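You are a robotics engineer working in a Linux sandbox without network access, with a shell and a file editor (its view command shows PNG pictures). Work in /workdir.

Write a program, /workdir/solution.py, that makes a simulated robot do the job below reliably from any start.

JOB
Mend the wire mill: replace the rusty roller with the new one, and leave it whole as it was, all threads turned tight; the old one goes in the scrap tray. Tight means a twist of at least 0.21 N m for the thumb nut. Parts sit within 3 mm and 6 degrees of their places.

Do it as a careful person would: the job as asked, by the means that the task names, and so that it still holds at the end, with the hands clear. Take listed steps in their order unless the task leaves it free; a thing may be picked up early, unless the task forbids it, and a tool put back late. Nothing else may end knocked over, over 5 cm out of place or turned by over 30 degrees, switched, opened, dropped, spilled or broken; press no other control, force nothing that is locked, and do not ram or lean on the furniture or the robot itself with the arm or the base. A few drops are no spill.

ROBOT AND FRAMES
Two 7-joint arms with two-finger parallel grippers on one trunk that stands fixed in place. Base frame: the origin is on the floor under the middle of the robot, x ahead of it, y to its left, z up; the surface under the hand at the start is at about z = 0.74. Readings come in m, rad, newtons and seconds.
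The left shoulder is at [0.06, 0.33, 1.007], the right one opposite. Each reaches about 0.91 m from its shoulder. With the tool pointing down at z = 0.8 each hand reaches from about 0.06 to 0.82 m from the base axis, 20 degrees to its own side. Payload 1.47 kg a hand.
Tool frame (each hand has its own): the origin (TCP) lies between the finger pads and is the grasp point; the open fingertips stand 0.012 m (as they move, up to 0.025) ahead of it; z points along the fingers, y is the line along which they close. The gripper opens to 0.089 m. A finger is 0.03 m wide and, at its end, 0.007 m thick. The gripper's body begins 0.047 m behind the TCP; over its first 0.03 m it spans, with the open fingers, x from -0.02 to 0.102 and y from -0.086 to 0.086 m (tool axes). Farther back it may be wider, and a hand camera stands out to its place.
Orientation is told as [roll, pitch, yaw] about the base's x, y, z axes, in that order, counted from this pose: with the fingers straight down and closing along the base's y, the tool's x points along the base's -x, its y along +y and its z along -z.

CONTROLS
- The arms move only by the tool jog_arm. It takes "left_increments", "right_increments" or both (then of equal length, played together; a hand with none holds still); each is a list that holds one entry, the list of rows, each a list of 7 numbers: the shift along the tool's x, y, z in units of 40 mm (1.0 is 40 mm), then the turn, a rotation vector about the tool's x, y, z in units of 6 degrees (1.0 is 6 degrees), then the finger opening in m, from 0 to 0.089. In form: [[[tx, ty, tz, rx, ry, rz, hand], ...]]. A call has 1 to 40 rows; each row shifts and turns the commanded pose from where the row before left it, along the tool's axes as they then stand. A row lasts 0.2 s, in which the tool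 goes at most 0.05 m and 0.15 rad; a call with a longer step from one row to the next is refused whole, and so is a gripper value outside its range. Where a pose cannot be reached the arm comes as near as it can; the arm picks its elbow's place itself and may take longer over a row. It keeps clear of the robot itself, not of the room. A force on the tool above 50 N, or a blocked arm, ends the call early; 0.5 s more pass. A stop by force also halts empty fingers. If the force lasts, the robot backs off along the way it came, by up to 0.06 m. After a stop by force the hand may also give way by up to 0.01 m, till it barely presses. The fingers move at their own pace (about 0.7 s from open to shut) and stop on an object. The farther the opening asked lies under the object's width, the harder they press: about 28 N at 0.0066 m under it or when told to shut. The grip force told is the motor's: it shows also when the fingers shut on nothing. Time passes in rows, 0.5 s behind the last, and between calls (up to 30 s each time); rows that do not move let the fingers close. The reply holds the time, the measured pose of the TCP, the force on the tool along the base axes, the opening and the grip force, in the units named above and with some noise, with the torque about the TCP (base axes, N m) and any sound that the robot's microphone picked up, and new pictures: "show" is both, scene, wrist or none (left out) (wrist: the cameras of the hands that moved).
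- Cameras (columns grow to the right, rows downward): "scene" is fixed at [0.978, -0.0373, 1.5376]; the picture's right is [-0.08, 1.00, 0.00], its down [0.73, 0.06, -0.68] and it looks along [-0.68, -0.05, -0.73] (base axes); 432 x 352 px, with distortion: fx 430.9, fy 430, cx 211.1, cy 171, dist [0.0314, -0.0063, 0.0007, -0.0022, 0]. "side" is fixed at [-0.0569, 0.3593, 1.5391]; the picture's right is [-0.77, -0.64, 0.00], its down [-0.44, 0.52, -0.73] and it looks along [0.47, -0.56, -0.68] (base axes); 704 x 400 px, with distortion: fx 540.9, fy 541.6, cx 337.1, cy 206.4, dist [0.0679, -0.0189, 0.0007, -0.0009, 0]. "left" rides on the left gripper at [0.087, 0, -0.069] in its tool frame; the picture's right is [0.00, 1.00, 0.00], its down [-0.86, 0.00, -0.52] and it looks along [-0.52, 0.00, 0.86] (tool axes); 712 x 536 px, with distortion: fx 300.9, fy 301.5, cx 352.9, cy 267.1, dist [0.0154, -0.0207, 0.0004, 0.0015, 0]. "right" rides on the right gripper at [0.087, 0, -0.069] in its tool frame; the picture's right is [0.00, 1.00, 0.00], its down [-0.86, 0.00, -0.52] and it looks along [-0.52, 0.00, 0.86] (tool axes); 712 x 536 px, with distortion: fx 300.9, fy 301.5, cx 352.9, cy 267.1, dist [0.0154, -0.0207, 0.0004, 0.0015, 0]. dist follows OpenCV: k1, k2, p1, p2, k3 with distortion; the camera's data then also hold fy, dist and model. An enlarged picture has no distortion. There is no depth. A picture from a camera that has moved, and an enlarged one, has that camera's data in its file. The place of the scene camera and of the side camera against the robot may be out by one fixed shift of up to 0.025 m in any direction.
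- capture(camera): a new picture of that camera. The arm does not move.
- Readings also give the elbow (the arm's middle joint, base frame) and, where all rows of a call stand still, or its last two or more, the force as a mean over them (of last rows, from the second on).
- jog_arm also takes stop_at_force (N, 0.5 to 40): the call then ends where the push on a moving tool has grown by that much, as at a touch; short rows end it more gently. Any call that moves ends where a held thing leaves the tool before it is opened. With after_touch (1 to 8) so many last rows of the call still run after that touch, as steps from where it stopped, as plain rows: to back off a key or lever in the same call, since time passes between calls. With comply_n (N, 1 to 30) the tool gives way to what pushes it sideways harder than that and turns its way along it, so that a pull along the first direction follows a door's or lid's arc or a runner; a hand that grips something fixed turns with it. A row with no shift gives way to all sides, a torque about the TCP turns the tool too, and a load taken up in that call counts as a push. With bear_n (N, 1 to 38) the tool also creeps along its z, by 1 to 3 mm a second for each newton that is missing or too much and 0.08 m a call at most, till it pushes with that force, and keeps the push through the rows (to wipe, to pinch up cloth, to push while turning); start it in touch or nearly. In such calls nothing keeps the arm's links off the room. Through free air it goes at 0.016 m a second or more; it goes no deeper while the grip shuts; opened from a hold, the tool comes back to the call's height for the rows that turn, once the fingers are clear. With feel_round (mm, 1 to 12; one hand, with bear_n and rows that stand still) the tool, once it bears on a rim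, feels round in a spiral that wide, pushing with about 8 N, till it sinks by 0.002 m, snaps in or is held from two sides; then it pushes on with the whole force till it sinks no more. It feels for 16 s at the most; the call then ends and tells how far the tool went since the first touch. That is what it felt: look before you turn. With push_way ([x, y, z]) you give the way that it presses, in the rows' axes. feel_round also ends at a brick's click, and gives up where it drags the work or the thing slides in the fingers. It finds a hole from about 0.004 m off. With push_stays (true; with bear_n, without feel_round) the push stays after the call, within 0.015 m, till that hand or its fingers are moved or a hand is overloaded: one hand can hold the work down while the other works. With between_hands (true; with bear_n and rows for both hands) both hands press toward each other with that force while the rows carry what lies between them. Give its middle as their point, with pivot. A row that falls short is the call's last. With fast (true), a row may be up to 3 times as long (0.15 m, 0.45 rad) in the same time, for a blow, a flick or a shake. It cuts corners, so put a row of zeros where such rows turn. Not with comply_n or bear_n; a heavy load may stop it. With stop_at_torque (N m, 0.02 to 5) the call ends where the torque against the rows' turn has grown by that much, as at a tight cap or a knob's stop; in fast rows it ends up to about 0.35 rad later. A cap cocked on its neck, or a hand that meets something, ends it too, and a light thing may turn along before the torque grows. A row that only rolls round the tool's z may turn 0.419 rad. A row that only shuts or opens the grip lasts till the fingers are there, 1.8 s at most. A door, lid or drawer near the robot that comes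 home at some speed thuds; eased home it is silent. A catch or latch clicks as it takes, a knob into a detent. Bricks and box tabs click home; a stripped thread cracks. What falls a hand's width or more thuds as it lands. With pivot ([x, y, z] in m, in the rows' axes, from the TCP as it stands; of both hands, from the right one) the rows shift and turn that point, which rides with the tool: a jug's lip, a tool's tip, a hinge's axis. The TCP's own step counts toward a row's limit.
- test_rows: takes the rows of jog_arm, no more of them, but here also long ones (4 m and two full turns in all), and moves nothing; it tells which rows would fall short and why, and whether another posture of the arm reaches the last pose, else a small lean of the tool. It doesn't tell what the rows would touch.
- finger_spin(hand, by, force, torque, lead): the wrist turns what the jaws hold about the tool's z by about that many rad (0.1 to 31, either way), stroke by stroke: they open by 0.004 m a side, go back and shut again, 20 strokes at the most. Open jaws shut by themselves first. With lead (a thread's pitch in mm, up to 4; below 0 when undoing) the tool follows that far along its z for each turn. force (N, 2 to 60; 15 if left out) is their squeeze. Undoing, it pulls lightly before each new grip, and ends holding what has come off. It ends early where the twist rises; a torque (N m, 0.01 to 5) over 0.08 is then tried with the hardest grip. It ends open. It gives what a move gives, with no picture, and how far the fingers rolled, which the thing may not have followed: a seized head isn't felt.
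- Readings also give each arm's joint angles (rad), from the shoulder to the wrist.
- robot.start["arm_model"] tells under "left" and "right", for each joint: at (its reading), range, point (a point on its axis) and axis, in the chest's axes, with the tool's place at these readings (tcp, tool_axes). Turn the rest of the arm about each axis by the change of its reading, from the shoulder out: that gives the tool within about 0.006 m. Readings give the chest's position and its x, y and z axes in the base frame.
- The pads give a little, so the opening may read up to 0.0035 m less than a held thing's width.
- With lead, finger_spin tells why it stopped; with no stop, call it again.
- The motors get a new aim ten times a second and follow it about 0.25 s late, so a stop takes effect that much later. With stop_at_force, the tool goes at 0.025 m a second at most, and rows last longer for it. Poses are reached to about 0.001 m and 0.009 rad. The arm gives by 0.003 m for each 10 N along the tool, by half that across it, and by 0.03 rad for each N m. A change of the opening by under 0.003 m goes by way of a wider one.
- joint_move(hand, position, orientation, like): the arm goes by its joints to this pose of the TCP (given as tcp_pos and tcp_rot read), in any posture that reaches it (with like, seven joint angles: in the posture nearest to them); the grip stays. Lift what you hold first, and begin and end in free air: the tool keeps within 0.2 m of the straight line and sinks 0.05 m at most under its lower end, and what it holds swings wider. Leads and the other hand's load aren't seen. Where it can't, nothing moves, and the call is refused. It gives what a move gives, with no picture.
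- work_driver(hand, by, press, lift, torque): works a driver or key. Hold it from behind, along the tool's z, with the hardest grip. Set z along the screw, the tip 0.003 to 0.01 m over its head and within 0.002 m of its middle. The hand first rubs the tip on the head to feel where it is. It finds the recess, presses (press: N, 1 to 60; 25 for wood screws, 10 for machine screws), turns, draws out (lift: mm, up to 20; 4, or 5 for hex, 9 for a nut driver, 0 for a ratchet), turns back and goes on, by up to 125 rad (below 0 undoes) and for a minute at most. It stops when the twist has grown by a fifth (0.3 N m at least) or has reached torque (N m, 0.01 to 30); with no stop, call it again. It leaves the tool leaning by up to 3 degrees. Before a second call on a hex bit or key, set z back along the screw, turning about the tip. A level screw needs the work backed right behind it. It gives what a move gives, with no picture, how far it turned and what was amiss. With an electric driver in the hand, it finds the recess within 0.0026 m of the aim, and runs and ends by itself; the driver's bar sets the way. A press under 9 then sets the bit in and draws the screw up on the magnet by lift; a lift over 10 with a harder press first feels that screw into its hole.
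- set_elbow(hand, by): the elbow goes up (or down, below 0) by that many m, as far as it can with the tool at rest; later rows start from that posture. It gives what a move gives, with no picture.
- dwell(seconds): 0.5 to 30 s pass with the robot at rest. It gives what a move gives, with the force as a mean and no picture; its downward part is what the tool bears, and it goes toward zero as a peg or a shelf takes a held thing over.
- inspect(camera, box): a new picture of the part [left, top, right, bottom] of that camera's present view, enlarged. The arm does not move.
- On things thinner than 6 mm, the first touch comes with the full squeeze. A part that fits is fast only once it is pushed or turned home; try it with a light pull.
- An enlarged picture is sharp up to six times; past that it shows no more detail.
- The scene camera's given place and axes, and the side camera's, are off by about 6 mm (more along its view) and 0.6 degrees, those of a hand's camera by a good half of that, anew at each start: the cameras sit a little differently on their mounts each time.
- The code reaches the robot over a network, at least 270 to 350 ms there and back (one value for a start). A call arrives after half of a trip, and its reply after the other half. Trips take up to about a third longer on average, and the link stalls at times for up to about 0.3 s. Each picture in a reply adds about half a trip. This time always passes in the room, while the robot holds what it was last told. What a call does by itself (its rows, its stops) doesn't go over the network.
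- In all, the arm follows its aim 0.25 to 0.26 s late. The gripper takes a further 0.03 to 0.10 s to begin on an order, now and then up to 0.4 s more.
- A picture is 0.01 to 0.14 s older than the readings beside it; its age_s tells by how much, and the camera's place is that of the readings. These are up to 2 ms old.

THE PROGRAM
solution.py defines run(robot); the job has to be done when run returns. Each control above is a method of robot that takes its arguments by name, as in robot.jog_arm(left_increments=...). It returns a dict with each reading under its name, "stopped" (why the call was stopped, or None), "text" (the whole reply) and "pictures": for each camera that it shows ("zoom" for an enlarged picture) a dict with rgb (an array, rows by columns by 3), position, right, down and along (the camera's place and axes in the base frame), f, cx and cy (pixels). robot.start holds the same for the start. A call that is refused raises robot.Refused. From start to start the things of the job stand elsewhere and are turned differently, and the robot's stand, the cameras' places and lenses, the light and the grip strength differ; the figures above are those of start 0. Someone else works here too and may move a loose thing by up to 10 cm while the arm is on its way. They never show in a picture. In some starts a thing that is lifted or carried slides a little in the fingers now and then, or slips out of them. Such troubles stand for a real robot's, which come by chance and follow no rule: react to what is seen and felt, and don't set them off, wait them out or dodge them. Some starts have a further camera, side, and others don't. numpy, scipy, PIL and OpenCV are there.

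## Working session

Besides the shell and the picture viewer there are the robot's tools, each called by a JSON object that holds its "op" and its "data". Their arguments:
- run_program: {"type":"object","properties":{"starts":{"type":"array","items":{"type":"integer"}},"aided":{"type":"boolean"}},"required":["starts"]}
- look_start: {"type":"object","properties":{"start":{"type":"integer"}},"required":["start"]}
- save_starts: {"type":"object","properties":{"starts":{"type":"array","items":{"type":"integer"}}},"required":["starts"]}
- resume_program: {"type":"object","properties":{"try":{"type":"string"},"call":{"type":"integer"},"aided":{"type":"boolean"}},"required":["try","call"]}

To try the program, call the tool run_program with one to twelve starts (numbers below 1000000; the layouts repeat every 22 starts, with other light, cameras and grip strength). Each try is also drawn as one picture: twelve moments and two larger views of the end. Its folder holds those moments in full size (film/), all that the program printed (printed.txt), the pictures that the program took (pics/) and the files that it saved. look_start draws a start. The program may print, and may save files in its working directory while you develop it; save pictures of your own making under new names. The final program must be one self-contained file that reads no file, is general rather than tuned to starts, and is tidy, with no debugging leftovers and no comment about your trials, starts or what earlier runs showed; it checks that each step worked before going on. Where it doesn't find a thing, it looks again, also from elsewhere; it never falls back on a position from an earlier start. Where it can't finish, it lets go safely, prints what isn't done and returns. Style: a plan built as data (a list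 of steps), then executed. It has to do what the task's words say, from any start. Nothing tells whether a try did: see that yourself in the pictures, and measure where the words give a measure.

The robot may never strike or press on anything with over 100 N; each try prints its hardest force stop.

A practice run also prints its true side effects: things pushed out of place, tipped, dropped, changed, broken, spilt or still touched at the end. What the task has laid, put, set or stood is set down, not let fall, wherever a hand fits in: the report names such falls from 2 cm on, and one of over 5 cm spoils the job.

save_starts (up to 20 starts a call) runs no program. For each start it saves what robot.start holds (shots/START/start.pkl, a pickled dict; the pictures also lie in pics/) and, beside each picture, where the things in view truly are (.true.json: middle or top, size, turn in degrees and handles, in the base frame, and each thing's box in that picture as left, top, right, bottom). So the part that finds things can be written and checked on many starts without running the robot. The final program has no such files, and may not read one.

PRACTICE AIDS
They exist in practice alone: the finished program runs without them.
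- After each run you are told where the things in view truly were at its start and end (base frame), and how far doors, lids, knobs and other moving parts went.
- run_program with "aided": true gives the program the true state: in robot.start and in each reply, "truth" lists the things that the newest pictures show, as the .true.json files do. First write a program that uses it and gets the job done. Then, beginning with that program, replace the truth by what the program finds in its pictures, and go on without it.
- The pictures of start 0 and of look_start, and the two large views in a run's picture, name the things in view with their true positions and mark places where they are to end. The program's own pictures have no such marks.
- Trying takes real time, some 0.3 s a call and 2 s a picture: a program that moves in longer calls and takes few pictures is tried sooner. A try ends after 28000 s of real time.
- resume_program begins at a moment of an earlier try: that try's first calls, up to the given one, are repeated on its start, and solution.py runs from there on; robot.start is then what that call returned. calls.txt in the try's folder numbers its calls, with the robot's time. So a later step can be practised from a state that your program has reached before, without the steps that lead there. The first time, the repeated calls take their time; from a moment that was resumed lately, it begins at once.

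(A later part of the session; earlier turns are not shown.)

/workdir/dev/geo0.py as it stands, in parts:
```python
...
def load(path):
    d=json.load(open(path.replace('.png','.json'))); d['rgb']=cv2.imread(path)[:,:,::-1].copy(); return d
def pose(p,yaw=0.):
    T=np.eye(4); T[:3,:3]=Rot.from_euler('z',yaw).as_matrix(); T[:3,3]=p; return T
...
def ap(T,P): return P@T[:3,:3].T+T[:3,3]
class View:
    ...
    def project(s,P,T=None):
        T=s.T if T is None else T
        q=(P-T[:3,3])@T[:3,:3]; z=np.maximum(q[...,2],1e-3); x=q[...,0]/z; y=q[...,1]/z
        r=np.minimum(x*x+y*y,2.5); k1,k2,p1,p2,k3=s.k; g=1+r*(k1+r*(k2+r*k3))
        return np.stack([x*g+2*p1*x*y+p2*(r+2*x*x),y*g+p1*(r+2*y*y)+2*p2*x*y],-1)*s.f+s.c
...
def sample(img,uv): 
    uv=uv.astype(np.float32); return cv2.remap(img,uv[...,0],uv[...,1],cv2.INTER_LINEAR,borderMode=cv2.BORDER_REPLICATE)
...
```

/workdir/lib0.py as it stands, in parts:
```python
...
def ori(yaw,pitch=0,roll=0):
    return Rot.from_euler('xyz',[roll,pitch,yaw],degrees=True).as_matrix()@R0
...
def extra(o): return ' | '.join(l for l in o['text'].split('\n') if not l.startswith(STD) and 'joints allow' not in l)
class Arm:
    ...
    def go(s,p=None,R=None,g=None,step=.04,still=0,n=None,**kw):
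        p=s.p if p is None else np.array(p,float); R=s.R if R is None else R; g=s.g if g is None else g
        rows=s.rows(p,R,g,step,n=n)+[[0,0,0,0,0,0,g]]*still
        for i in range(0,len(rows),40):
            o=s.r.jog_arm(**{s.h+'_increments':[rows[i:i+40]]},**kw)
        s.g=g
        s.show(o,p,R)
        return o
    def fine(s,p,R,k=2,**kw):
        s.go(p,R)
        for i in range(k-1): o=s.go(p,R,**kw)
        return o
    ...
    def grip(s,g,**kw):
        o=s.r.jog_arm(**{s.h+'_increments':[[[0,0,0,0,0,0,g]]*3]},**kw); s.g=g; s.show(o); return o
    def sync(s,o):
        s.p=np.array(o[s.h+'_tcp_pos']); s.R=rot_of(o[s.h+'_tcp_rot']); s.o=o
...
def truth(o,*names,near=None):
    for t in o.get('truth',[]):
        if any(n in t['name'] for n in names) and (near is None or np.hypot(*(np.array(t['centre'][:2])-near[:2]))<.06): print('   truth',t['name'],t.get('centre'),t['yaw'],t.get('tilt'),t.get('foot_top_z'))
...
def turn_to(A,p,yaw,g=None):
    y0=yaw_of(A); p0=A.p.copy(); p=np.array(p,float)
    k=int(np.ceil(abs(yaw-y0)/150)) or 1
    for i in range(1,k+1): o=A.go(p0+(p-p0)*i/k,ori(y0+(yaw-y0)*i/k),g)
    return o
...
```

{"op": "run_program", "data": {"starts": [9,10,12,31], "aided": true}}

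```text
start 9: the program ran to its end; ended at 60 s after 39 calls; force stops 0; side effects: none; picture: runs/012_start9/film.png
truly, at the start (base frame, m): new roller middle [0.508, 0.198, 0.755], turned 32.0 degrees; grooved roller middle [0.47, 0.025, 0.846], turned -90.0 degrees; mill bridge middle [0.47, 0.03, 0.869], turned -90.0 degrees; thumb nut middle [0.47, 0.109, 0.885], turned -90.0 degrees; thumb nut middle [0.47, -0.049, 0.885], turned -90.0 degrees; rusty roller middle [0.47, 0.025, 0.815], turned -90.0 degrees; scrap top [0.335, -0.195, 0.744], turned -90.0 degrees; scrap tray middle [0.335, -0.195, 0.752], turned -90.0 degrees
truly, at the end (base frame, m): new roller middle [0.508, 0.198, 0.755], turned 32.0 degrees; grooved roller middle [0.47, 0.025, 0.845], turned -90.0 degrees; mill bridge middle [0.47, 0.03, 0.869], turned -90.0 degrees; thumb nut middle [0.47, 0.109, 0.885], turned -156.0 degrees; thumb nut middle [0.47, -0.049, 0.885], turned -90.0 degrees; rusty roller middle [0.47, 0.025, 0.815], turned -90.0 degrees; scrap top [0.335, -0.195, 0.744], turned -90.0 degrees; wire mill leaflet middle [0.804, 0.056, 0.873], turned -103.0 degrees; scrap tray middle [0.335, -0.195, 0.752], turned -90.0 degrees
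t 3.3 r [0.3, -0.4495, 1.0993] [0. 0. 0.] err [ 0.   0.5 -0.7] [0.  0.  0.1] F [0.0, 0.6, -0.2] T [0.02, 0.03, 0.01] w 0.0888 0.0 q [ 2.2  -2.84] 
t 8.3 l [0.4708, 0.1084, 0.9497] [ -0.1  -0.2 140.3] err [ 0.8 -0.6 -0.3] [0.2 0.1 0.3] F [0.0, 0.2, 0.2] T [0.01, -0.02, 0.0] w 0.0449 0.0 q [ 2.08 -0.2 ] 
t 9.5 l [0.4693, 0.1079, 0.9048] [  0.2   0.3 139.7] err [-0.7 -1.1 -0.2] [-0.4 -0.1 -0.3] F [0.8, -0.6, 0.3] T [-0.03, -0.03, -0.02] w 0.0449 0.0 q [ 2.16 -0.23] 
t 10.5 l [0.4706, 0.1108, 0.905] [ -0.1  -0.1 140.2] err [0.6 1.8 0. ] [0.1 0.1 0.2] F [0.0, -0.3, -0.5] T [0.0, -0.01, 0.01] w 0.0449 0.0 q [ 2.16 -0.22] 
t 12.2 l [0.4696, 0.1094, 0.9052] [  0.   -0.1 140. ]  F [-2.0, -1.7, 1.2] T [-0.05, -0.02, -0.04] w 0.0314 27.8 q [ 2.16 -0.22] 
turn -1 yaw 140.9 T -0.04 w 0.0314 27.9 
turn -1 yaw 141.8 T -0.1 w 0.0314 28.0 
turn -1 yaw 142.8 T -0.07 w 0.0314 27.9 
turn -1 yaw 143.8 T -0.07 w 0.0314 28.2 
turn -1 yaw 144.9 T -0.06 w 0.0314 27.4 
turn -1 yaw 145.8 T -0.05 w 0.0314 28.3 
turn -6 yaw 151.7 T -0.03 w 0.0314 28.1 
turn -6 yaw 157.9 T -0.09 w 0.0314 27.7 
turn -6 yaw 163.9 T -0.01 w 0.0314 28.2 
turn -6 yaw 169.8 T -0.05 w 0.0314 28.2 
turn 3 yaw 167.1 T 0.06 w 0.0314 27.7 
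turn 3 yaw 164.2 T 0.06 w 0.0314 28.1 
turn 3 yaw 161.0 T 0.06 w 0.0314 27.7 
turn 3 yaw 158.0 T 0.07 w 0.0314 27.5 
turn 3 yaw 155.2 T 0.09 w 0.0314 28.3 
turn 3 yaw 152.3 T 0.07 w 0.0314 28.0 
turn 3 yaw 149.2 T 0.07 w 0.0314 27.7 
turn 3 yaw 146.0 T 0.07 w 0.0314 27.9 
turn 3 yaw 143.3 T 0.08 w 0.0314 27.6 
turn 3 yaw 140.2 T 0.01 w 0.0314 28.6 
turn 3 yaw 137.1 T 0.09 w 0.0314 27.8 
turn 3 yaw 134.3 T 0.11 w 0.0314 27.5 
turn 3 yaw 130.9 T 0.09 w 0.0314 28.0 
turn 3 yaw 128.4 T 0.05 w 0.0314 28.1 
turn 3 yaw 125.3 T 0.06 w 0.0314 27.8 
turn 3 yaw 122.3 T 0.11 w 0.0314 28.1 
turn 8 yaw 114.0 T 0.15 w 0.0314 28.0 
turn 8 yaw 106.3 T 0.1 w 0.0314 28.6 
turn 8 yaw 98.5 T 0.13 w 0.0314 28.1 
turn 8 yaw 90.2 T 0.2 w 0.0314 27.8 
turn 8 yaw 82.3 T 0.2 w 0.0314 27.6 
turn 8 yaw 74.3 T 0.15 w 0.0314 27.9 
   truth thumb nut [0.47, 0.109, 0.885] -156.0 0 [0.876, 0.893]
   truth thumb nut [0.47, -0.049, 0.885] -90.0 0 [0.877, 0.894]
t 59.8 l [0.4702, 0.1097, 0.905] [-0.2 -0.1 74.2]  F [0.6, 0.0, -0.2] T [0.02, -0.03, -0.01] w 0.0447 0.0 q [ 2.16 -1.36]

start 10: the program ran to its end; ended at 60 s after 39 calls; force stops 0; side effects: none; picture: runs/012_start10/film.png
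truly, at the start (base frame, m): new roller middle [0.565, 0.212, 0.755], turned -134.0 degrees; grooved roller middle [0.47, 0.025, 0.846], turned -90.0 degrees; mill bridge middle [0.47, 0.03, 0.869], turned -90.0 degrees; thumb nut middle [0.47, 0.109, 0.885], turned -90.0 degrees; thumb nut middle [0.47, -0.049, 0.885], turned -90.0 degrees; rusty roller middle [0.47, 0.025, 0.815], turned -90.0 degrees; scrap top [0.335, -0.195, 0.744], turned -90.0 degrees; scrap tray middle [0.335, -0.195, 0.752], turned -90.0 degrees
truly, at the end (base frame, m): new roller middle [0.565, 0.212, 0.755], turned -134.0 degrees; grooved roller middle [0.47, 0.025, 0.845], turned -90.0 degrees; mill bridge middle [0.47, 0.03, 0.869], turned -90.0 degrees; thumb nut middle [0.47, 0.109, 0.885], turned -156.0 degrees; thumb nut middle [0.47, -0.049, 0.885], turned -90.0 degrees; rusty roller middle [0.47, 0.025, 0.815], turned -90.0 degrees; scrap top [0.335, -0.195, 0.744], turned -90.0 degrees; wire mill leaflet middle [0.781, -0.065, 0.873], turned -80.0 degrees; scrap tray middle [0.335, -0.195, 0.752], turned -90.0 degrees
t 2.6 r [0.2971, -0.4494, 1.1004] [ 0.2 -0.1  0. ] err [-2.9  0.6  0.4] [ 0.2 -0.1  0. ] F [0.0, 0.7, -0.4] T [-0.01, -0.01, -0.02] w 0.0888 0.0 q [ 2.2  -2.82] 
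t 7.7 l [0.4695, 0.1099, 0.95] [  0.   -0.1 140. ] err [-0.5  0.9  0. ] [ 0.1  0.1 -0. ] F [-0.2, 0.4, 0.2] T [-0.01, -0.03, 0.01] w 0.0454 0.0 q [ 2.09 -0.2 ] 
t 8.9 l [0.471, 0.1095, 0.9058] [  0.   -0.1 140. ] err [1.  0.5 0.8] [ 0.1  0.1 -0. ] F [0.0, 0.4, 0.0] T [0.01, 0.03, 0.02] w 0.0454 0.1 q [ 2.15 -0.22] 
t 10.0 l [0.4701, 0.1083, 0.9046] [  0.    0.3 140. ] err [ 0.1 -0.7 -0.4] [-0.2 -0.3 -0. ] F [-0.1, 1.3, 0.6] T [0.02, -0.03, -0.01] w 0.0454 0.0 q [ 2.16 -0.22] 
t 11.6 l [0.4706, 0.1086, 0.9044] [ -0.1   0.4 140.1]  F [1.4, 1.9, -0.1] T [0.08, -0.07, 0.01] w 0.0315 27.3 q [ 2.16 -0.22] 
turn -1 yaw 141.0 T -0.09 w 0.0315 27.8 
turn -1 yaw 141.9 T -0.1 w 0.0315 27.8 
turn -1 yaw 142.8 T -0.07 w 0.0315 27.8 
turn -1 yaw 143.8 T -0.09 w 0.0315 28.7 
turn -1 yaw 145.0 T -0.08 w 0.0315 28.4 
turn -1 yaw 146.0 T -0.06 w 0.0315 27.9 
turn -6 yaw 152.0 T -0.04 w 0.0315 28.0 
turn -6 yaw 158.0 T -0.06 w 0.0315 28.1 
turn -6 yaw 164.1 T -0.02 w 0.0315 28.1 
turn -6 yaw 169.8 T -0.04 w 0.0315 28.1 
turn 3 yaw 167.3 T 0.04 w 0.0315 27.6 
turn 3 yaw 164.1 T 0.07 w 0.0315 28.2 
turn 3 yaw 161.4 T 0.04 w 0.0315 28.2 
turn 3 yaw 158.1 T 0.09 w 0.0315 27.5 
turn 3 yaw 155.2 T 0.07 w 0.0315 28.2 
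turn 3 yaw 152.4 T 0.08 w 0.0315 27.9 
turn 3 yaw 149.5 T 0.07 w 0.0315 27.9 
turn 3 yaw 146.2 T 0.06 w 0.0315 27.7 
turn 3 yaw 143.3 T 0.11 w 0.0315 27.7 
turn 3 yaw 140.4 T 0.11 w 0.0315 28.1 
turn 3 yaw 137.3 T 0.13 w 0.0315 28.1 
turn 3 yaw 134.2 T 0.09 w 0.0315 27.8 
turn 3 yaw 131.5 T 0.05 w 0.0315 28.2 
turn 3 yaw 128.3 T 0.09 w 0.0315 27.7 
turn 3 yaw 125.4 T 0.09 w 0.0315 27.6 
turn 3 yaw 122.5 T 0.06 w 0.0315 28.2 
turn 8 yaw 114.1 T 0.14 w 0.0315 28.1 
turn 8 yaw 106.3 T 0.13 w 0.0315 27.6 
turn 8 yaw 98.2 T 0.15 w 0.0315 28.0 
turn 8 yaw 90.5 T 0.09 w 0.0315 27.9 
turn 8 yaw 82.5 T 0.15 w 0.0315 28.2 
turn 8 yaw 74.5 T 0.11 w 0.0315 28.4 
   truth thumb nut [0.47, 0.109, 0.885] -156.0 0 [0.876, 0.893]
   truth thumb nut [0.47, -0.049, 0.885] -90.0 0 [0.877, 0.894]
t 59.5 l [0.4697, 0.1081, 0.9039] [-0.2  0.4 74. ]  F [-0.5, 0.2, 0.7] T [0.02, -0.02, 0.0] w 0.0448 0.1 q [ 2.16 -1.37]

start 12: the program ran to its end; ended at 61 s after 39 calls; force stops 0; side effects: none; picture: runs/012_start12/film.png
truly, at the start (base frame, m): new roller middle [0.36, 0.176, 0.755], turned 54.0 degrees; grooved roller middle [0.47, 0.025, 0.846], turned -90.0 degrees; mill bridge middle [0.47, 0.03, 0.869], turned -90.0 degrees; thumb nut middle [0.47, 0.109, 0.885], turned -90.0 degrees; thumb nut middle [0.47, -0.049, 0.885], turned -90.0 degrees; rusty roller middle [0.47, 0.025, 0.815], turned -90.0 degrees; scrap top [0.335, -0.195, 0.744], turned -90.0 degrees; scrap tray middle [0.335, -0.195, 0.752], turned -90.0 degrees; wire mill leaflet middle [0.734, 0.131, 0.873], turned -107.0 degrees
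truly, at the end (base frame, m): new roller middle [0.36, 0.176, 0.755], turned 54.0 degrees; grooved roller middle [0.47, 0.025, 0.845], turned -90.0 degrees; mill bridge middle [0.47, 0.03, 0.869], turned -90.0 degrees; thumb nut middle [0.47, 0.109, 0.885], turned -155.0 degrees; thumb nut middle [0.47, -0.049, 0.885], turned -90.0 degrees; rusty roller middle [0.47, 0.025, 0.815], turned -90.0 degrees; scrap top [0.335, -0.195, 0.744], turned -90.0 degrees; wire mill leaflet middle [0.734, 0.131, 0.873], turned -107.0 degrees; scrap tray middle [0.335, -0.195, 0.752], turned -90.0 degrees
t 3.3 r [0.3001, -0.4497, 1.0986] [0. 0. 0.] err [ 0.1  0.3 -1.4] [0. 0. 0.] F [0.8, -0.3, 0.6] T [-0.02, 0.01, 0.03] w 0.089 0.1 q [ 2.21 -2.84] 
t 8.4 l [0.4715, 0.109, 0.9492] [  0.1  -0.1 140. ] err [ 1.5  0.  -0.8] [-0.   0.2 -0. ] F [-0.3, -0.2, -0.3] T [-0.02, 0.02, 0.0] w 0.0448 0.0 q [ 2.08 -0.22] 
t 9.6 l [0.4686, 0.1089, 0.9046] [  0.1  -0.2 140. ] err [-1.4 -0.1 -0.4] [ 0.1  0.2 -0. ] F [0.7, -0.2, -0.1] T [-0.02, -0.02, -0.01] w 0.0448 0.1 q [ 2.16 -0.25] 
t 10.7 l [0.4699, 0.1083, 0.9051] [ -0.2   0.6 140. ] err [-0.1 -0.7  0.1] [-0.2 -0.5  0. ] F [0.2, -0.1, 0.3] T [-0.01, 0.02, 0.0] w 0.0448 0.1 q [ 2.17 -0.24] 
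t 12.5 l [0.47, 0.1088, 0.9052] [ -0.2   0.5 140.1]  F [-0.6, -1.1, -0.2] T [0.0, 0.0, 0.03] w 0.0317 28.1 q [ 2.17 -0.24] 
turn -1 yaw 140.9 T -0.07 w 0.0317 27.6 
turn -1 yaw 141.9 T -0.02 w 0.0317 27.9 
turn -1 yaw 142.8 T -0.04 w 0.0317 28.3 
turn -1 yaw 143.9 T -0.06 w 0.0317 28.2 
turn -1 yaw 144.8 T -0.09 w 0.0317 28.1 
turn -1 yaw 145.8 T -0.05 w 0.0317 28.0 
turn -6 yaw 151.9 T -0.03 w 0.0317 27.7 
turn -6 yaw 157.9 T -0.06 w 0.0317 28.1 
turn -6 yaw 164.0 T -0.08 w 0.0317 28.1 
turn -6 yaw 170.1 T -0.03 w 0.0317 28.1 
turn 3 yaw 167.4 T 0.01 w 0.0317 27.5 
turn 3 yaw 164.4 T 0.06 w 0.0317 27.8 
turn 3 yaw 161.4 T 0.06 w 0.0317 27.5 
turn 3 yaw 158.5 T 0.03 w 0.0317 28.2 
turn 3 yaw 155.5 T 0.0 w 0.0317 27.8 
turn 3 yaw 152.4 T 0.06 w 0.0317 28.1 
turn 3 yaw 149.1 T 0.05 w 0.0317 27.9 
turn 3 yaw 146.4 T 0.03 w 0.0317 27.7 
turn 3 yaw 143.3 T 0.04 w 0.0317 27.5 
turn 3 yaw 140.4 T 0.09 w 0.0317 27.5 
turn 3 yaw 137.3 T 0.04 w 0.0317 27.9 
turn 3 yaw 134.5 T 0.05 w 0.0317 28.0 
turn 3 yaw 131.2 T 0.1 w 0.0317 27.6 
turn 3 yaw 128.3 T 0.07 w 0.0317 27.7 
turn 3 yaw 125.3 T 0.12 w 0.0317 28.2 
turn 3 yaw 122.5 T 0.08 w 0.0317 27.5 
turn 8 yaw 114.1 T 0.17 w 0.0317 28.2 
turn 8 yaw 106.4 T 0.11 w 0.0317 27.8 
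turn 8 yaw 98.1 T 0.13 w 0.0317 27.3 
turn 8 yaw 90.1 T 0.17 w 0.0317 27.5 
turn 8 yaw 82.2 T 0.17 w 0.0317 27.7 
turn 8 yaw 74.3 T 0.23 w 0.032 27.5 
   truth thumb nut [0.47, 0.109, 0.885] -155.0 0 [0.876, 0.893]
   truth thumb nut [0.47, -0.049, 0.885] -90.0 0 [0.877, 0.894]
t 60.6 l [0.4703, 0.1093, 0.9048] [-0.3  0.  74.1]  F [0.3, -1.2, -0.1] T [0.0, 0.04, 0.01] w 0.0453 0.0 q [ 2.16 -1.39]

start 31: the program ran to its end; ended at 63 s after 39 calls; force stops 0; side effects: none; picture: runs/012_start31/film.png
truly, at the start (base frame, m): new roller middle [0.508, 0.198, 0.755], turned 32.0 degrees; grooved roller middle [0.47, 0.025, 0.846], turned -90.0 degrees; mill bridge middle [0.47, 0.03, 0.869], turned -90.0 degrees; thumb nut middle [0.47, 0.109, 0.885], turned -90.0 degrees; thumb nut middle [0.47, -0.049, 0.885], turned -90.0 degrees; rusty roller middle [0.47, 0.025, 0.815], turned -90.0 degrees; scrap top [0.335, -0.195, 0.744], turned -90.0 degrees; scrap tray middle [0.335, -0.195, 0.752], turned -90.0 degrees
truly, at the end (base frame, m): new roller middle [0.508, 0.198, 0.755], turned 32.0 degrees; grooved roller middle [0.47, 0.025, 0.845], turned -90.0 degrees; mill bridge middle [0.47, 0.03, 0.869], turned -90.0 degrees; thumb nut middle [0.47, 0.109, 0.885], turned -156.0 degrees; thumb nut middle [0.47, -0.049, 0.885], turned -90.0 degrees; rusty roller middle [0.47, 0.025, 0.815], turned -90.0 degrees; scrap top [0.335, -0.195, 0.744], turned -90.0 degrees; wire mill leaflet middle [0.804, 0.056, 0.873], turned -103.0 degrees; scrap tray middle [0.335, -0.195, 0.752], turned -90.0 degrees
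t 2.4 r [0.3002, -0.4504, 1.0989] [0.2 0.  0. ] err [ 0.2 -0.4 -1.1] [ 0.2 -0.   0.1] F [0.6, 1.6, 0.7] T [-0.08, 0.0, -0.01] w 0.0887 0.0 q [ 2.2  -2.84] 
t 7.6 l [0.4704, 0.1096, 0.9493] [  0.   -0.1 140.1] err [ 0.4  0.6 -0.7] [0.1 0.1 0.1] F [0.1, -0.4, -0.6] T [-0.01, 0.01, 0.02] w 0.0447 0.0 q [ 2.09 -0.2 ] 
t 8.8 l [0.4695, 0.1091, 0.9045] [  0.   -0.1 140. ] err [-0.5  0.1 -0.5] [ 0.1  0.1 -0. ] F [-1.0, -0.3, -1.1] T [-0.01, 0.03, 0.03] w 0.0447 0.1 q [ 2.16 -0.22] 
t 9.9 l [0.4696, 0.1082, 0.9049] [  0.   0. 140.] err [-0.4 -0.8 -0.1] [ 0.  0. -0.] F [-0.6, -0.7, -0.3] T [0.01, 0.01, -0.02] w 0.0447 0.1 q [ 2.16 -0.22] 
t 11.6 l [0.4701, 0.1087, 0.905] [  0.   0. 140.]  F [0.9, 1.8, 0.3] T [-0.02, -0.02, 0.0] w 0.0314 27.7 q [ 2.16 -0.22] 
turn -1 yaw 140.6 T -0.1 w 0.0314 27.7 
turn -1 yaw 141.9 T -0.03 w 0.0314 28.1 
turn -1 yaw 142.8 T -0.07 w 0.0314 27.7 
turn -1 yaw 143.7 T -0.06 w 0.0314 27.9 
turn -1 yaw 144.6 T -0.08 w 0.0314 28.0 
turn -1 yaw 145.9 T 0.01 w 0.0314 27.9 
turn -6 yaw 151.7 T -0.04 w 0.0314 28.4 
turn -6 yaw 158.0 T -0.02 w 0.0314 27.9 
turn -6 yaw 164.0 T -0.07 w 0.0314 27.3 
turn -6 yaw 169.7 T 0.01 w 0.0314 28.2 
turn 3 yaw 167.3 T 0.08 w 0.0314 28.0 
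turn 3 yaw 164.2 T 0.04 w 0.0314 27.9 
turn 3 yaw 161.2 T 0.03 w 0.0314 28.0 
turn 3 yaw 158.1 T 0.04 w 0.0314 27.9 
turn 3 yaw 155.3 T 0.08 w 0.0314 28.1 
turn 3 yaw 152.0 T 0.08 w 0.0314 27.8 
turn 3 yaw 149.1 T 0.08 w 0.0314 27.9 
turn 3 yaw 146.1 T 0.08 w 0.0314 27.6 
turn 3 yaw 143.2 T 0.05 w 0.0314 28.0 
turn 3 yaw 140.3 T 0.05 w 0.0314 28.0 
turn 3 yaw 137.1 T 0.07 w 0.0314 28.3 
turn 3 yaw 134.3 T 0.06 w 0.0314 27.5 
turn 3 yaw 131.1 T 0.07 w 0.0314 27.8 
turn 3 yaw 128.2 T 0.13 w 0.0314 27.9 
turn 3 yaw 125.2 T 0.09 w 0.0314 27.6 
turn 3 yaw 122.3 T 0.12 w 0.0314 27.5 
turn 8 yaw 114.1 T 0.05 w 0.0314 27.7 
turn 8 yaw 106.1 T 0.09 w 0.0314 27.9 
turn 8 yaw 98.3 T 0.1 w 0.0314 27.9 
turn 8 yaw 90.3 T 0.13 w 0.0314 27.3 
turn 8 yaw 82.4 T 0.16 w 0.0314 28.1 
turn 8 yaw 74.2 T 0.11 w 0.0314 28.1 
   truth thumb nut [0.47, 0.109, 0.885] -156.0 0 [0.876, 0.893]
   truth thumb nut [0.47, -0.049, 0.885] -90.0 0 [0.877, 0.894]
t 63.1 l [0.4699, 0.1078, 0.9055] [-0.1  0.1 74.1]  F [-0.1, -0.1, -1.2] T [-0.01, -0.01, -0.01] w 0.0447 0.1 q [ 2.16 -1.36]
```

```bash
cd /workdir; paste <(grep turn runs/012_start9/printed.txt | cut -c1-60) <(grep turn runs/*_start10/printed.txt | cut -c1-60)
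```

```text
turn -1 yaw 140.9 T -0.04 w 0.0314 27.9 	turn -1 yaw 141.0 T -0.09 w 0.0315 27.8 
turn -1 yaw 141.8 T -0.1 w 0.0314 28.0 	turn -1 yaw 141.9 T -0.1 w 0.0315 27.8 
turn -1 yaw 142.8 T -0.07 w 0.0314 27.9 	turn -1 yaw 142.8 T -0.07 w 0.0315 27.8 
turn -1 yaw 143.8 T -0.07 w 0.0314 28.2 	turn -1 yaw 143.8 T -0.09 w 0.0315 28.7 
turn -1 yaw 144.9 T -0.06 w 0.0314 27.4 	turn -1 yaw 145.0 T -0.08 w 0.0315 28.4 
turn -1 yaw 145.8 T -0.05 w 0.0314 28.3 	turn -1 yaw 146.0 T -0.06 w 0.0315 27.9 
turn -6 yaw 151.7 T -0.03 w 0.0314 28.1 	turn -6 yaw 152.0 T -0.04 w 0.0315 28.0 
turn -6 yaw 157.9 T -0.09 w 0.0314 27.7 	turn -6 yaw 158.0 T -0.06 w 0.0315 28.1 
turn -6 yaw 163.9 T -0.01 w 0.0314 28.2 	turn -6 yaw 164.1 T -0.02 w 0.0315 28.1 
turn -6 yaw 169.8 T -0.05 w 0.0314 28.2 	turn -6 yaw 169.8 T -0.04 w 0.0315 28.1 
turn 3 yaw 167.1 T 0.06 w 0.0314 27.7 	turn 3 yaw 167.3 T 0.04 w 0.0315 27.6 
turn 3 yaw 164.2 T 0.06 w 0.0314 28.1 	turn 3 yaw 164.1 T 0.07 w 0.0315 28.2 
turn 3 yaw 161.0 T 0.06 w 0.0314 27.7 	turn 3 yaw 161.4 T 0.04 w 0.0315 28.2 
turn 3 yaw 158.0 T 0.07 w 0.0314 27.5 	turn 3 yaw 158.1 T 0.09 w 0.0315 27.5 
turn 3 yaw 155.2 T 0.09 w 0.0314 28.3 	turn 3 yaw 155.2 T 0.07 w 0.0315 28.2 
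turn 3 yaw 152.3 T 0.07 w 0.0314 28.0 	turn 3 yaw 152.4 T 0.08 w 0.0315 27.9 
turn 3 yaw 149.2 T 0.07 w 0.0314 27.7 	turn 3 yaw 149.5 T 0.07 w 0.0315 27.9 
turn 3 yaw 146.0 T 0.07 w 0.0314 27.9 	turn 3 yaw 146.2 T 0.06 w 0.0315 27.7 
turn 3 yaw 143.3 T 0.08 w 0.0314 27.6 	turn 3 yaw 143.3 T 0.11 w 0.0315 27.7 
turn 3 yaw 140.2 T 0.01 w 0.0314 28.6 	turn 3 yaw 140.4 T 0.11 w 0.0315 28.1 
turn 3 yaw 137.1 T 0.09 w 0.0314 27.8 	turn 3 yaw 137.3 T 0.13 w 0.0315 28.1 
turn 3 yaw 134.3 T 0.11 w 0.0314 27.5 	turn 3 yaw 134.2 T 0.09 w 0.0315 27.8 
turn 3 yaw 130.9 T 0.09 w 0.0314 28.0 	turn 3 yaw 131.5 T 0.05 w 0.0315 28.2 
turn 3 yaw 128.4 T 0.05 w 0.0314 28.1 	turn 3 yaw 128.3 T 0.09 w 0.0315 27.7 
turn 3 yaw 125.3 T 0.06 w 0.0314 27.8 	turn 3 yaw 125.4 T 0.09 w 0.0315 27.6 
turn 3 yaw 122.3 T 0.11 w 0.0314 28.1 	turn 3 yaw 122.5 T 0.06 w 0.0315 28.2 
turn 8 yaw 114.0 T 0.15 w 0.0314 28.0 	turn 8 yaw 114.1 T 0.14 w 0.0315 28.1 
turn 8 yaw 106.3 T 0.1 w 0.0314 28.6 	turn 8 yaw 106.3 T 0.13 w 0.0315 27.6 
turn 8 yaw 98.5 T 0.13 w 0.0314 28.1 	turn 8 yaw 98.2 T 0.15 w 0.0315 28.0 
turn 8 yaw 90.2 T 0.2 w 0.0314 27.8 	turn 8 yaw 90.5 T 0.09 w 0.0315 27.9 
turn 8 yaw 82.3 T 0.2 w 0.0314 27.6 	turn 8 yaw 82.5 T 0.15 w 0.0315 28.2 
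turn 8 yaw 74.3 T 0.15 w 0.0314 27.9 	turn 8 yaw 74.5 T 0.11 w 0.0315 28.4 
```

```bash
cd /workdir && cat > e1.py <<'E'
def run(robot):
    st=robot.start
    Arm.show=lambda s,o,p=None,R=None: s.sync(o)
    L=Arm(robot,'left',st); Rr=Arm(robot,'right',st)
    Rr.go([.30,-.45,1.1])
    N=np.array([.47,.109,0])
    turn_to(L,N+[0,0,.95],300,.045)
    L.fine(N+[0,0,.905],ori(300))
    L.grip(.015)
    def step(a,**kw):
        o=robot.jog_arm(left_increments=[[[0,0,0,0,0,a/6,.015]]+[[0,0,0,0,0,0,.015]]*2],**kw)
        T=[o['left_ft_torque'][2]]+[robot.dwell(seconds=.5)['left_ft_torque'][2] for i in range(2)]
        print('yaw %.0f'%np.degrees(o['left_tcp_rot'][2]),'T %.2f'%np.mean(T),T,o['left_gripper_width'],[t['yaw'] for t in o['truth'] if 'nut' in t['name']][0],extra(o)[:80])
    for k in range(15): step(20)
    truth(robot.capture(camera='left'),'nut','bridge','grooved','rusty')
    L.grip(.045)
E
cat lib0.py e1.py > solution.py
```

```text
(no output)
```

{"op": "run_program", "data": {"starts": [9], "aided": true}}

```text
start 9: the program ran to its end; ended at 81 s after 53 calls; force stops 0; side effects: none; picture: runs/013_start9/film.png
truly, at the start (base frame, m): new roller middle [0.508, 0.198, 0.755], turned 32.0 degrees; grooved roller middle [0.47, 0.025, 0.846], turned -90.0 degrees; mill bridge middle [0.47, 0.03, 0.869], turned -90.0 degrees; thumb nut middle [0.47, 0.109, 0.885], turned -90.0 degrees; thumb nut middle [0.47, -0.049, 0.885], turned -90.0 degrees; rusty roller middle [0.47, 0.025, 0.815], turned -90.0 degrees; scrap top [0.335, -0.195, 0.744], turned -90.0 degrees; scrap tray middle [0.335, -0.195, 0.752], turned -90.0 degrees
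truly, at the end (base frame, m): new roller middle [0.508, 0.198, 0.755], turned 32.0 degrees; grooved roller middle [0.47, 0.025, 0.845], turned -90.0 degrees; mill bridge middle [0.47, 0.03, 0.869], turned -90.0 degrees; thumb nut middle [0.47, 0.109, 0.885], turned 163.0 degrees; thumb nut middle [0.47, -0.049, 0.885], turned -90.0 degrees; rusty roller middle [0.47, 0.025, 0.815], turned -90.0 degrees; scrap top [0.335, -0.195, 0.744], turned -90.0 degrees; wire mill leaflet middle [0.804, 0.056, 0.873], turned -103.0 degrees; scrap tray middle [0.335, -0.195, 0.752], turned -90.0 degrees
yaw -80 T 0.04 [0.05, 0.03, 0.05] 0.0297 -103.0 
yaw -100 T 0.08 [0.13, 0.06, 0.04] 0.0297 -122.0 
yaw -120 T 0.13 [0.22, 0.09, 0.08] 0.0297 -142.0 
yaw -140 T 0.13 [0.2, 0.1, 0.09] 0.0297 -162.0 
yaw -159 T 0.24 [0.34, 0.16, 0.21] 0.0297 178.0 
yaw -179 T 0.32 [0.44, 0.33, 0.19] 0.0307 165.0 
yaw 160 T 0.15 [0.17, 0.12, 0.15] 0.0313 165.0 
yaw 141 T 0.20 [0.08, 0.2, 0.31] 0.0296 165.0 
yaw 120 T 0.21 [0.27, 0.18, 0.18] 0.0321 164.0 
yaw 100 T -0.09 [-0.04, -0.05, -0.18] 0.03 164.0 
yaw 81 T 0.22 [0.3, 0.22, 0.14] 0.0316 164.0 
yaw 60 T -0.04 [0.11, -0.05, -0.17] 0.0309 164.0 
yaw 41 T 0.40 [0.38, 0.4, 0.43] 0.0313 164.0 
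yaw 20 T 0.14 [0.19, 0.17, 0.06] 0.0315 163.0 
yaw 1 T 0.39 [0.48, 0.46, 0.24] 0.0304 163.0 
   truth grooved roller [0.47, 0.025, 0.845] -90.0 0 [0.83, 0.861]
   truth mill bridge [0.47, 0.03, 0.869] -90.0 0 [0.86, 0.877]
   truth thumb nut [0.47, 0.109, 0.885] 163.0 0 [0.876, 0.893]
   truth thumb nut [0.47, -0.049, 0.885] -90.0 0 [0.877, 0.894]
   truth rusty roller [0.47, 0.025, 0.815] -90.0 0 [0.8, 0.83]
```

```bash
cd /workdir/dev && cat > col.py <<'E'
from geo0 import *
tiles=[]
for s in [0,5,6,9,11,13,17,18,19,21]:
  d=pickle.load(open(f'../shots/{s}/start.pkl','rb'))
  for c in ['left','right']:
    v=View(d['pictures'][c]); th=json.load(open(f'../shots/{s}/pics/000_left.true.json'))['things']
    t=[t for t in th if t['name']=='new roller'][0]; u=v.project(np.array(t['centre'])).astype(int)
    im=cv2.getRectSubPix(v.rgb,(130,130),(float(u[0]),float(u[1]))); f=cv2.GaussianBlur(im.astype(np.float32),(0,0),.8)+8
    w=np.log(f[...,0]/f[...,2]); 
    W=cv2.applyColorMap(np.clip(w*128+20,0,255).astype(np.uint8),cv2.COLORMAP_TURBO)
    tiles.append(cv2.resize(np.hstack([im[:,:,::-1],W]),None,fx=1.5,fy=1.5))
cv2.imwrite('../v/a.png',np.vstack([np.hstack(tiles[i:i+4]) for i in range(0,20,4)]))
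E
python3 col.py
```

```text
(no output)
```

View /workdir/v/a.png

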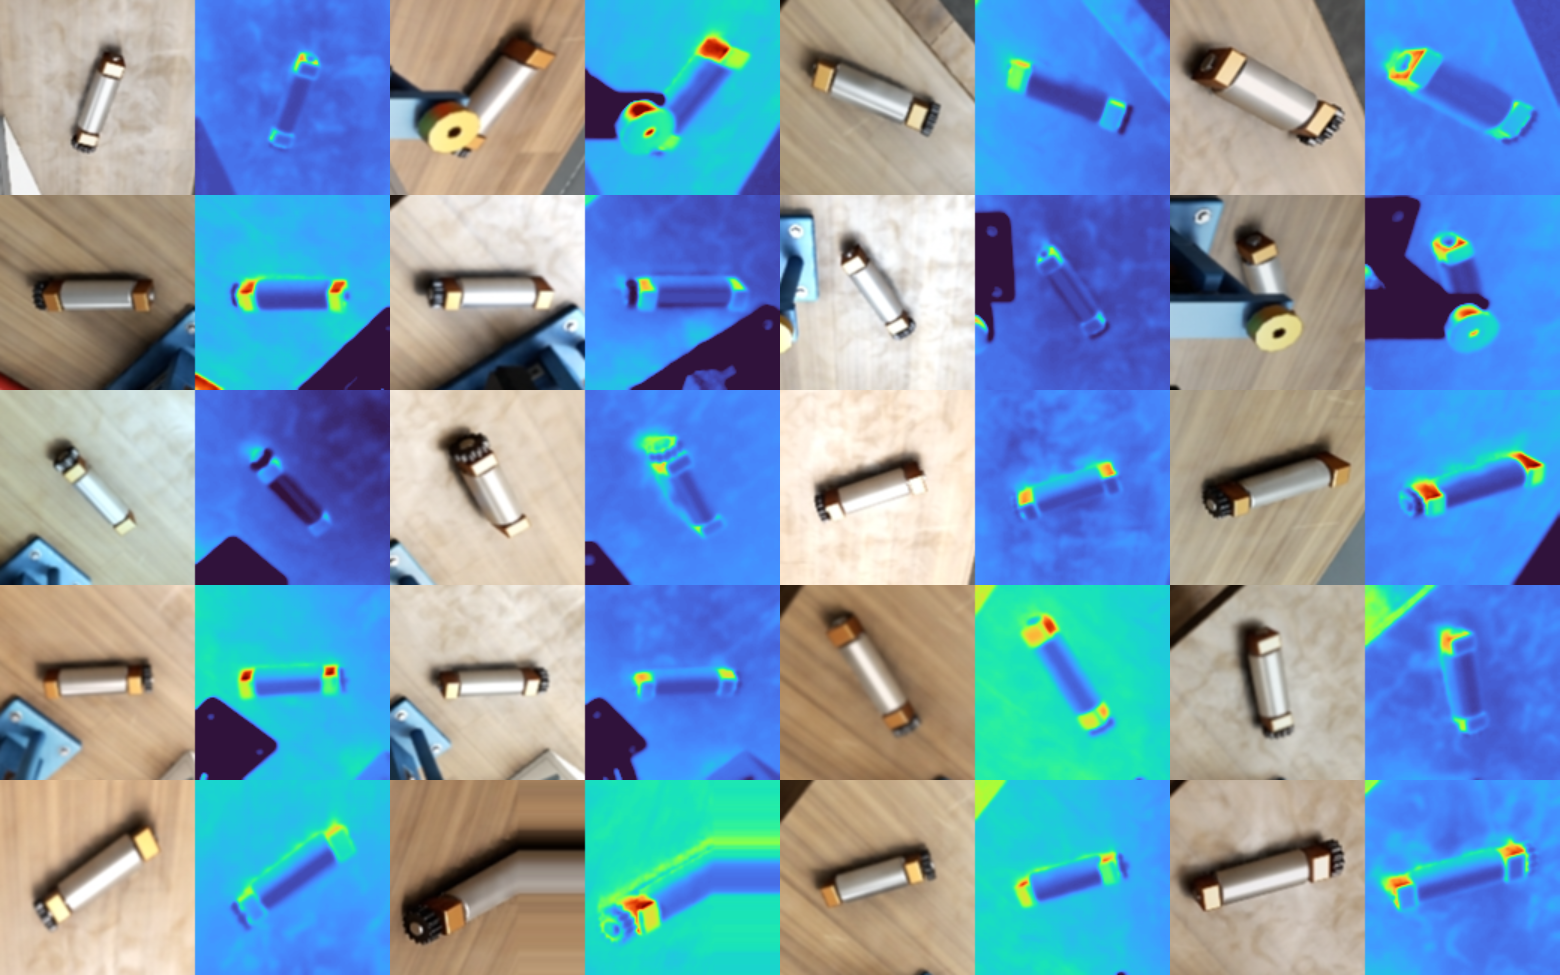

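```bash
cd /workdir/dev && cat > leaf.py <<'E'
from geo0 import *
v=View(load('../runs/003_start9/pics/002_left.png')); T=pose([.804,.056,.74],np.radians(-103))
a=np.radians(27); xs=np.arange(-.24,.24,.001); ss=np.arange(.33,-.03,-.001); X,S=np.meshgrid(xs,ss)
P=np.stack([X,-.0945+S*np.sin(a),S*np.cos(a)],-1); im=sample(v.rgb,v.project(ap(T,P)))[:,:,::-1].copy()
cv2.rectangle(im,(30,33),(450,330),(0,255,0),1)
for x in range(40,480,50): cv2.putText(im,str(x-240),(x-10,355),0,.35,(0,0,255))
for y in range(30,331,50): cv2.putText(im,str(330-y),(0,y+4),0,.35,(0,0,255))
d=pickle.load(open('../shots/19/start.pkl','rb')); v=View(d['pictures']['right']); T=pose([.358,-.139,.764],np.radians(95))
X,Y=np.meshgrid(np.arange(-.12,.12,.0005),np.arange(.09,-.09,-.0005)); im2=sample(v.rgb,v.project(ap(T,np.stack([X,Y,X*0],-1))))[:360,:480,::-1].copy()
cv2.rectangle(im2,(70,85),(410,275),(0,255,0),1)
cv2.imwrite('../v/a.png',cv2.resize(np.hstack([im[:360],im2]),None,fx=1.5,fy=1.5))
E
python3 leaf.py
```

```text
(no output)
```

View /workdir/v/a.png

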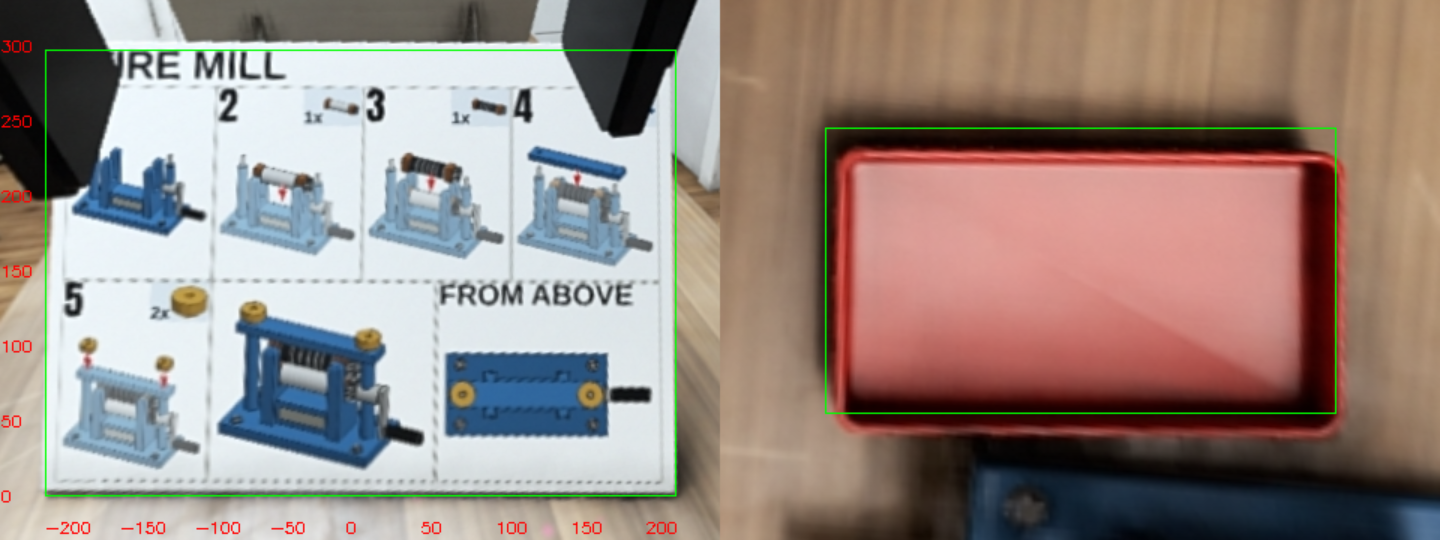

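{"op": "save_starts", "data": {"starts": [22,23,24,25,26,27,28,29,30,31,32,33,34,35,36,37,38,39,40,41]}}

```text
shots/22: start.pkl, pics/000_scene.true.json, pics/000_right.true.json, pics/000_left.true.json, pics/000_side.true.json
shots/23: start.pkl, pics/000_scene.true.json, pics/000_right.true.json, pics/000_left.true.json, pics/000_side.true.json
shots/24: start.pkl, pics/000_scene.true.json, pics/000_right.true.json, pics/000_left.true.json, pics/000_side.true.json
shots/25: start.pkl, pics/000_scene.true.json, pics/000_right.true.json, pics/000_left.true.json, pics/000_side.true.json
shots/26: start.pkl, pics/000_scene.true.json, pics/000_right.true.json, pics/000_left.true.json, pics/000_side.true.json
shots/27: start.pkl, pics/000_scene.true.json, pics/000_right.true.json, pics/000_left.true.json, pics/000_side.true.json
shots/28: start.pkl, pics/000_scene.true.json, pics/000_right.true.json, pics/000_left.true.json, pics/000_side.true.json
shots/29: start.pkl, pics/000_scene.true.json, pics/000_right.true.json, pics/000_left.true.json, pics/000_side.true.json
shots/30: start.pkl, pics/000_scene.true.json, pics/000_right.true.json, pics/000_left.true.json, pics/000_side.true.json
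shots/31: start.pkl, pics/000_scene.true.json, pics/000_right.true.json, pics/000_left.true.json, pics/000_side.true.json
shots/32: start.pkl, pics/000_scene.true.json, pics/000_right.true.json, pics/000_left.true.json, pics/000_side.true.json
shots/33: start.pkl, pics/000_scene.true.json, pics/000_right.true.json, pics/000_left.true.json, pics/000_side.true.json
shots/34: start.pkl, pics/000_scene.true.json, pics/000_right.true.json, pics/000_left.true.json, pics/000_side.true.json
shots/35: start.pkl, pics/000_scene.true.json, pics/000_right.true.json, pics/000_left.true.json, pics/000_side.true.json
shots/36: start.pkl, pics/000_scene.true.json, pics/000_right.true.json, pics/000_left.true.json, pics/000_side.true.json
shots/37: start.pkl, pics/000_scene.true.json, pics/000_right.true.json, pics/000_left.true.json, pics/000_side.true.json
shots/38: start.pkl, pics/000_scene.true.json, pics/000_right.true.json, pics/000_left.true.json, pics/000_side.true.json
shots/39: start.pkl, pics/000_scene.true.json, pics/000_right.true.json, pics/000_left.true.json, pics/000_side.true.json
shots/40: start.pkl, pics/000_scene.true.json, pics/000_right.true.json, pics/000_left.true.json, pics/000_side.true.json
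shots/41: start.pkl, pics/000_scene.true.json, pics/000_right.true.json, pics/000_left.true.json, pics/000_side.true.json
```

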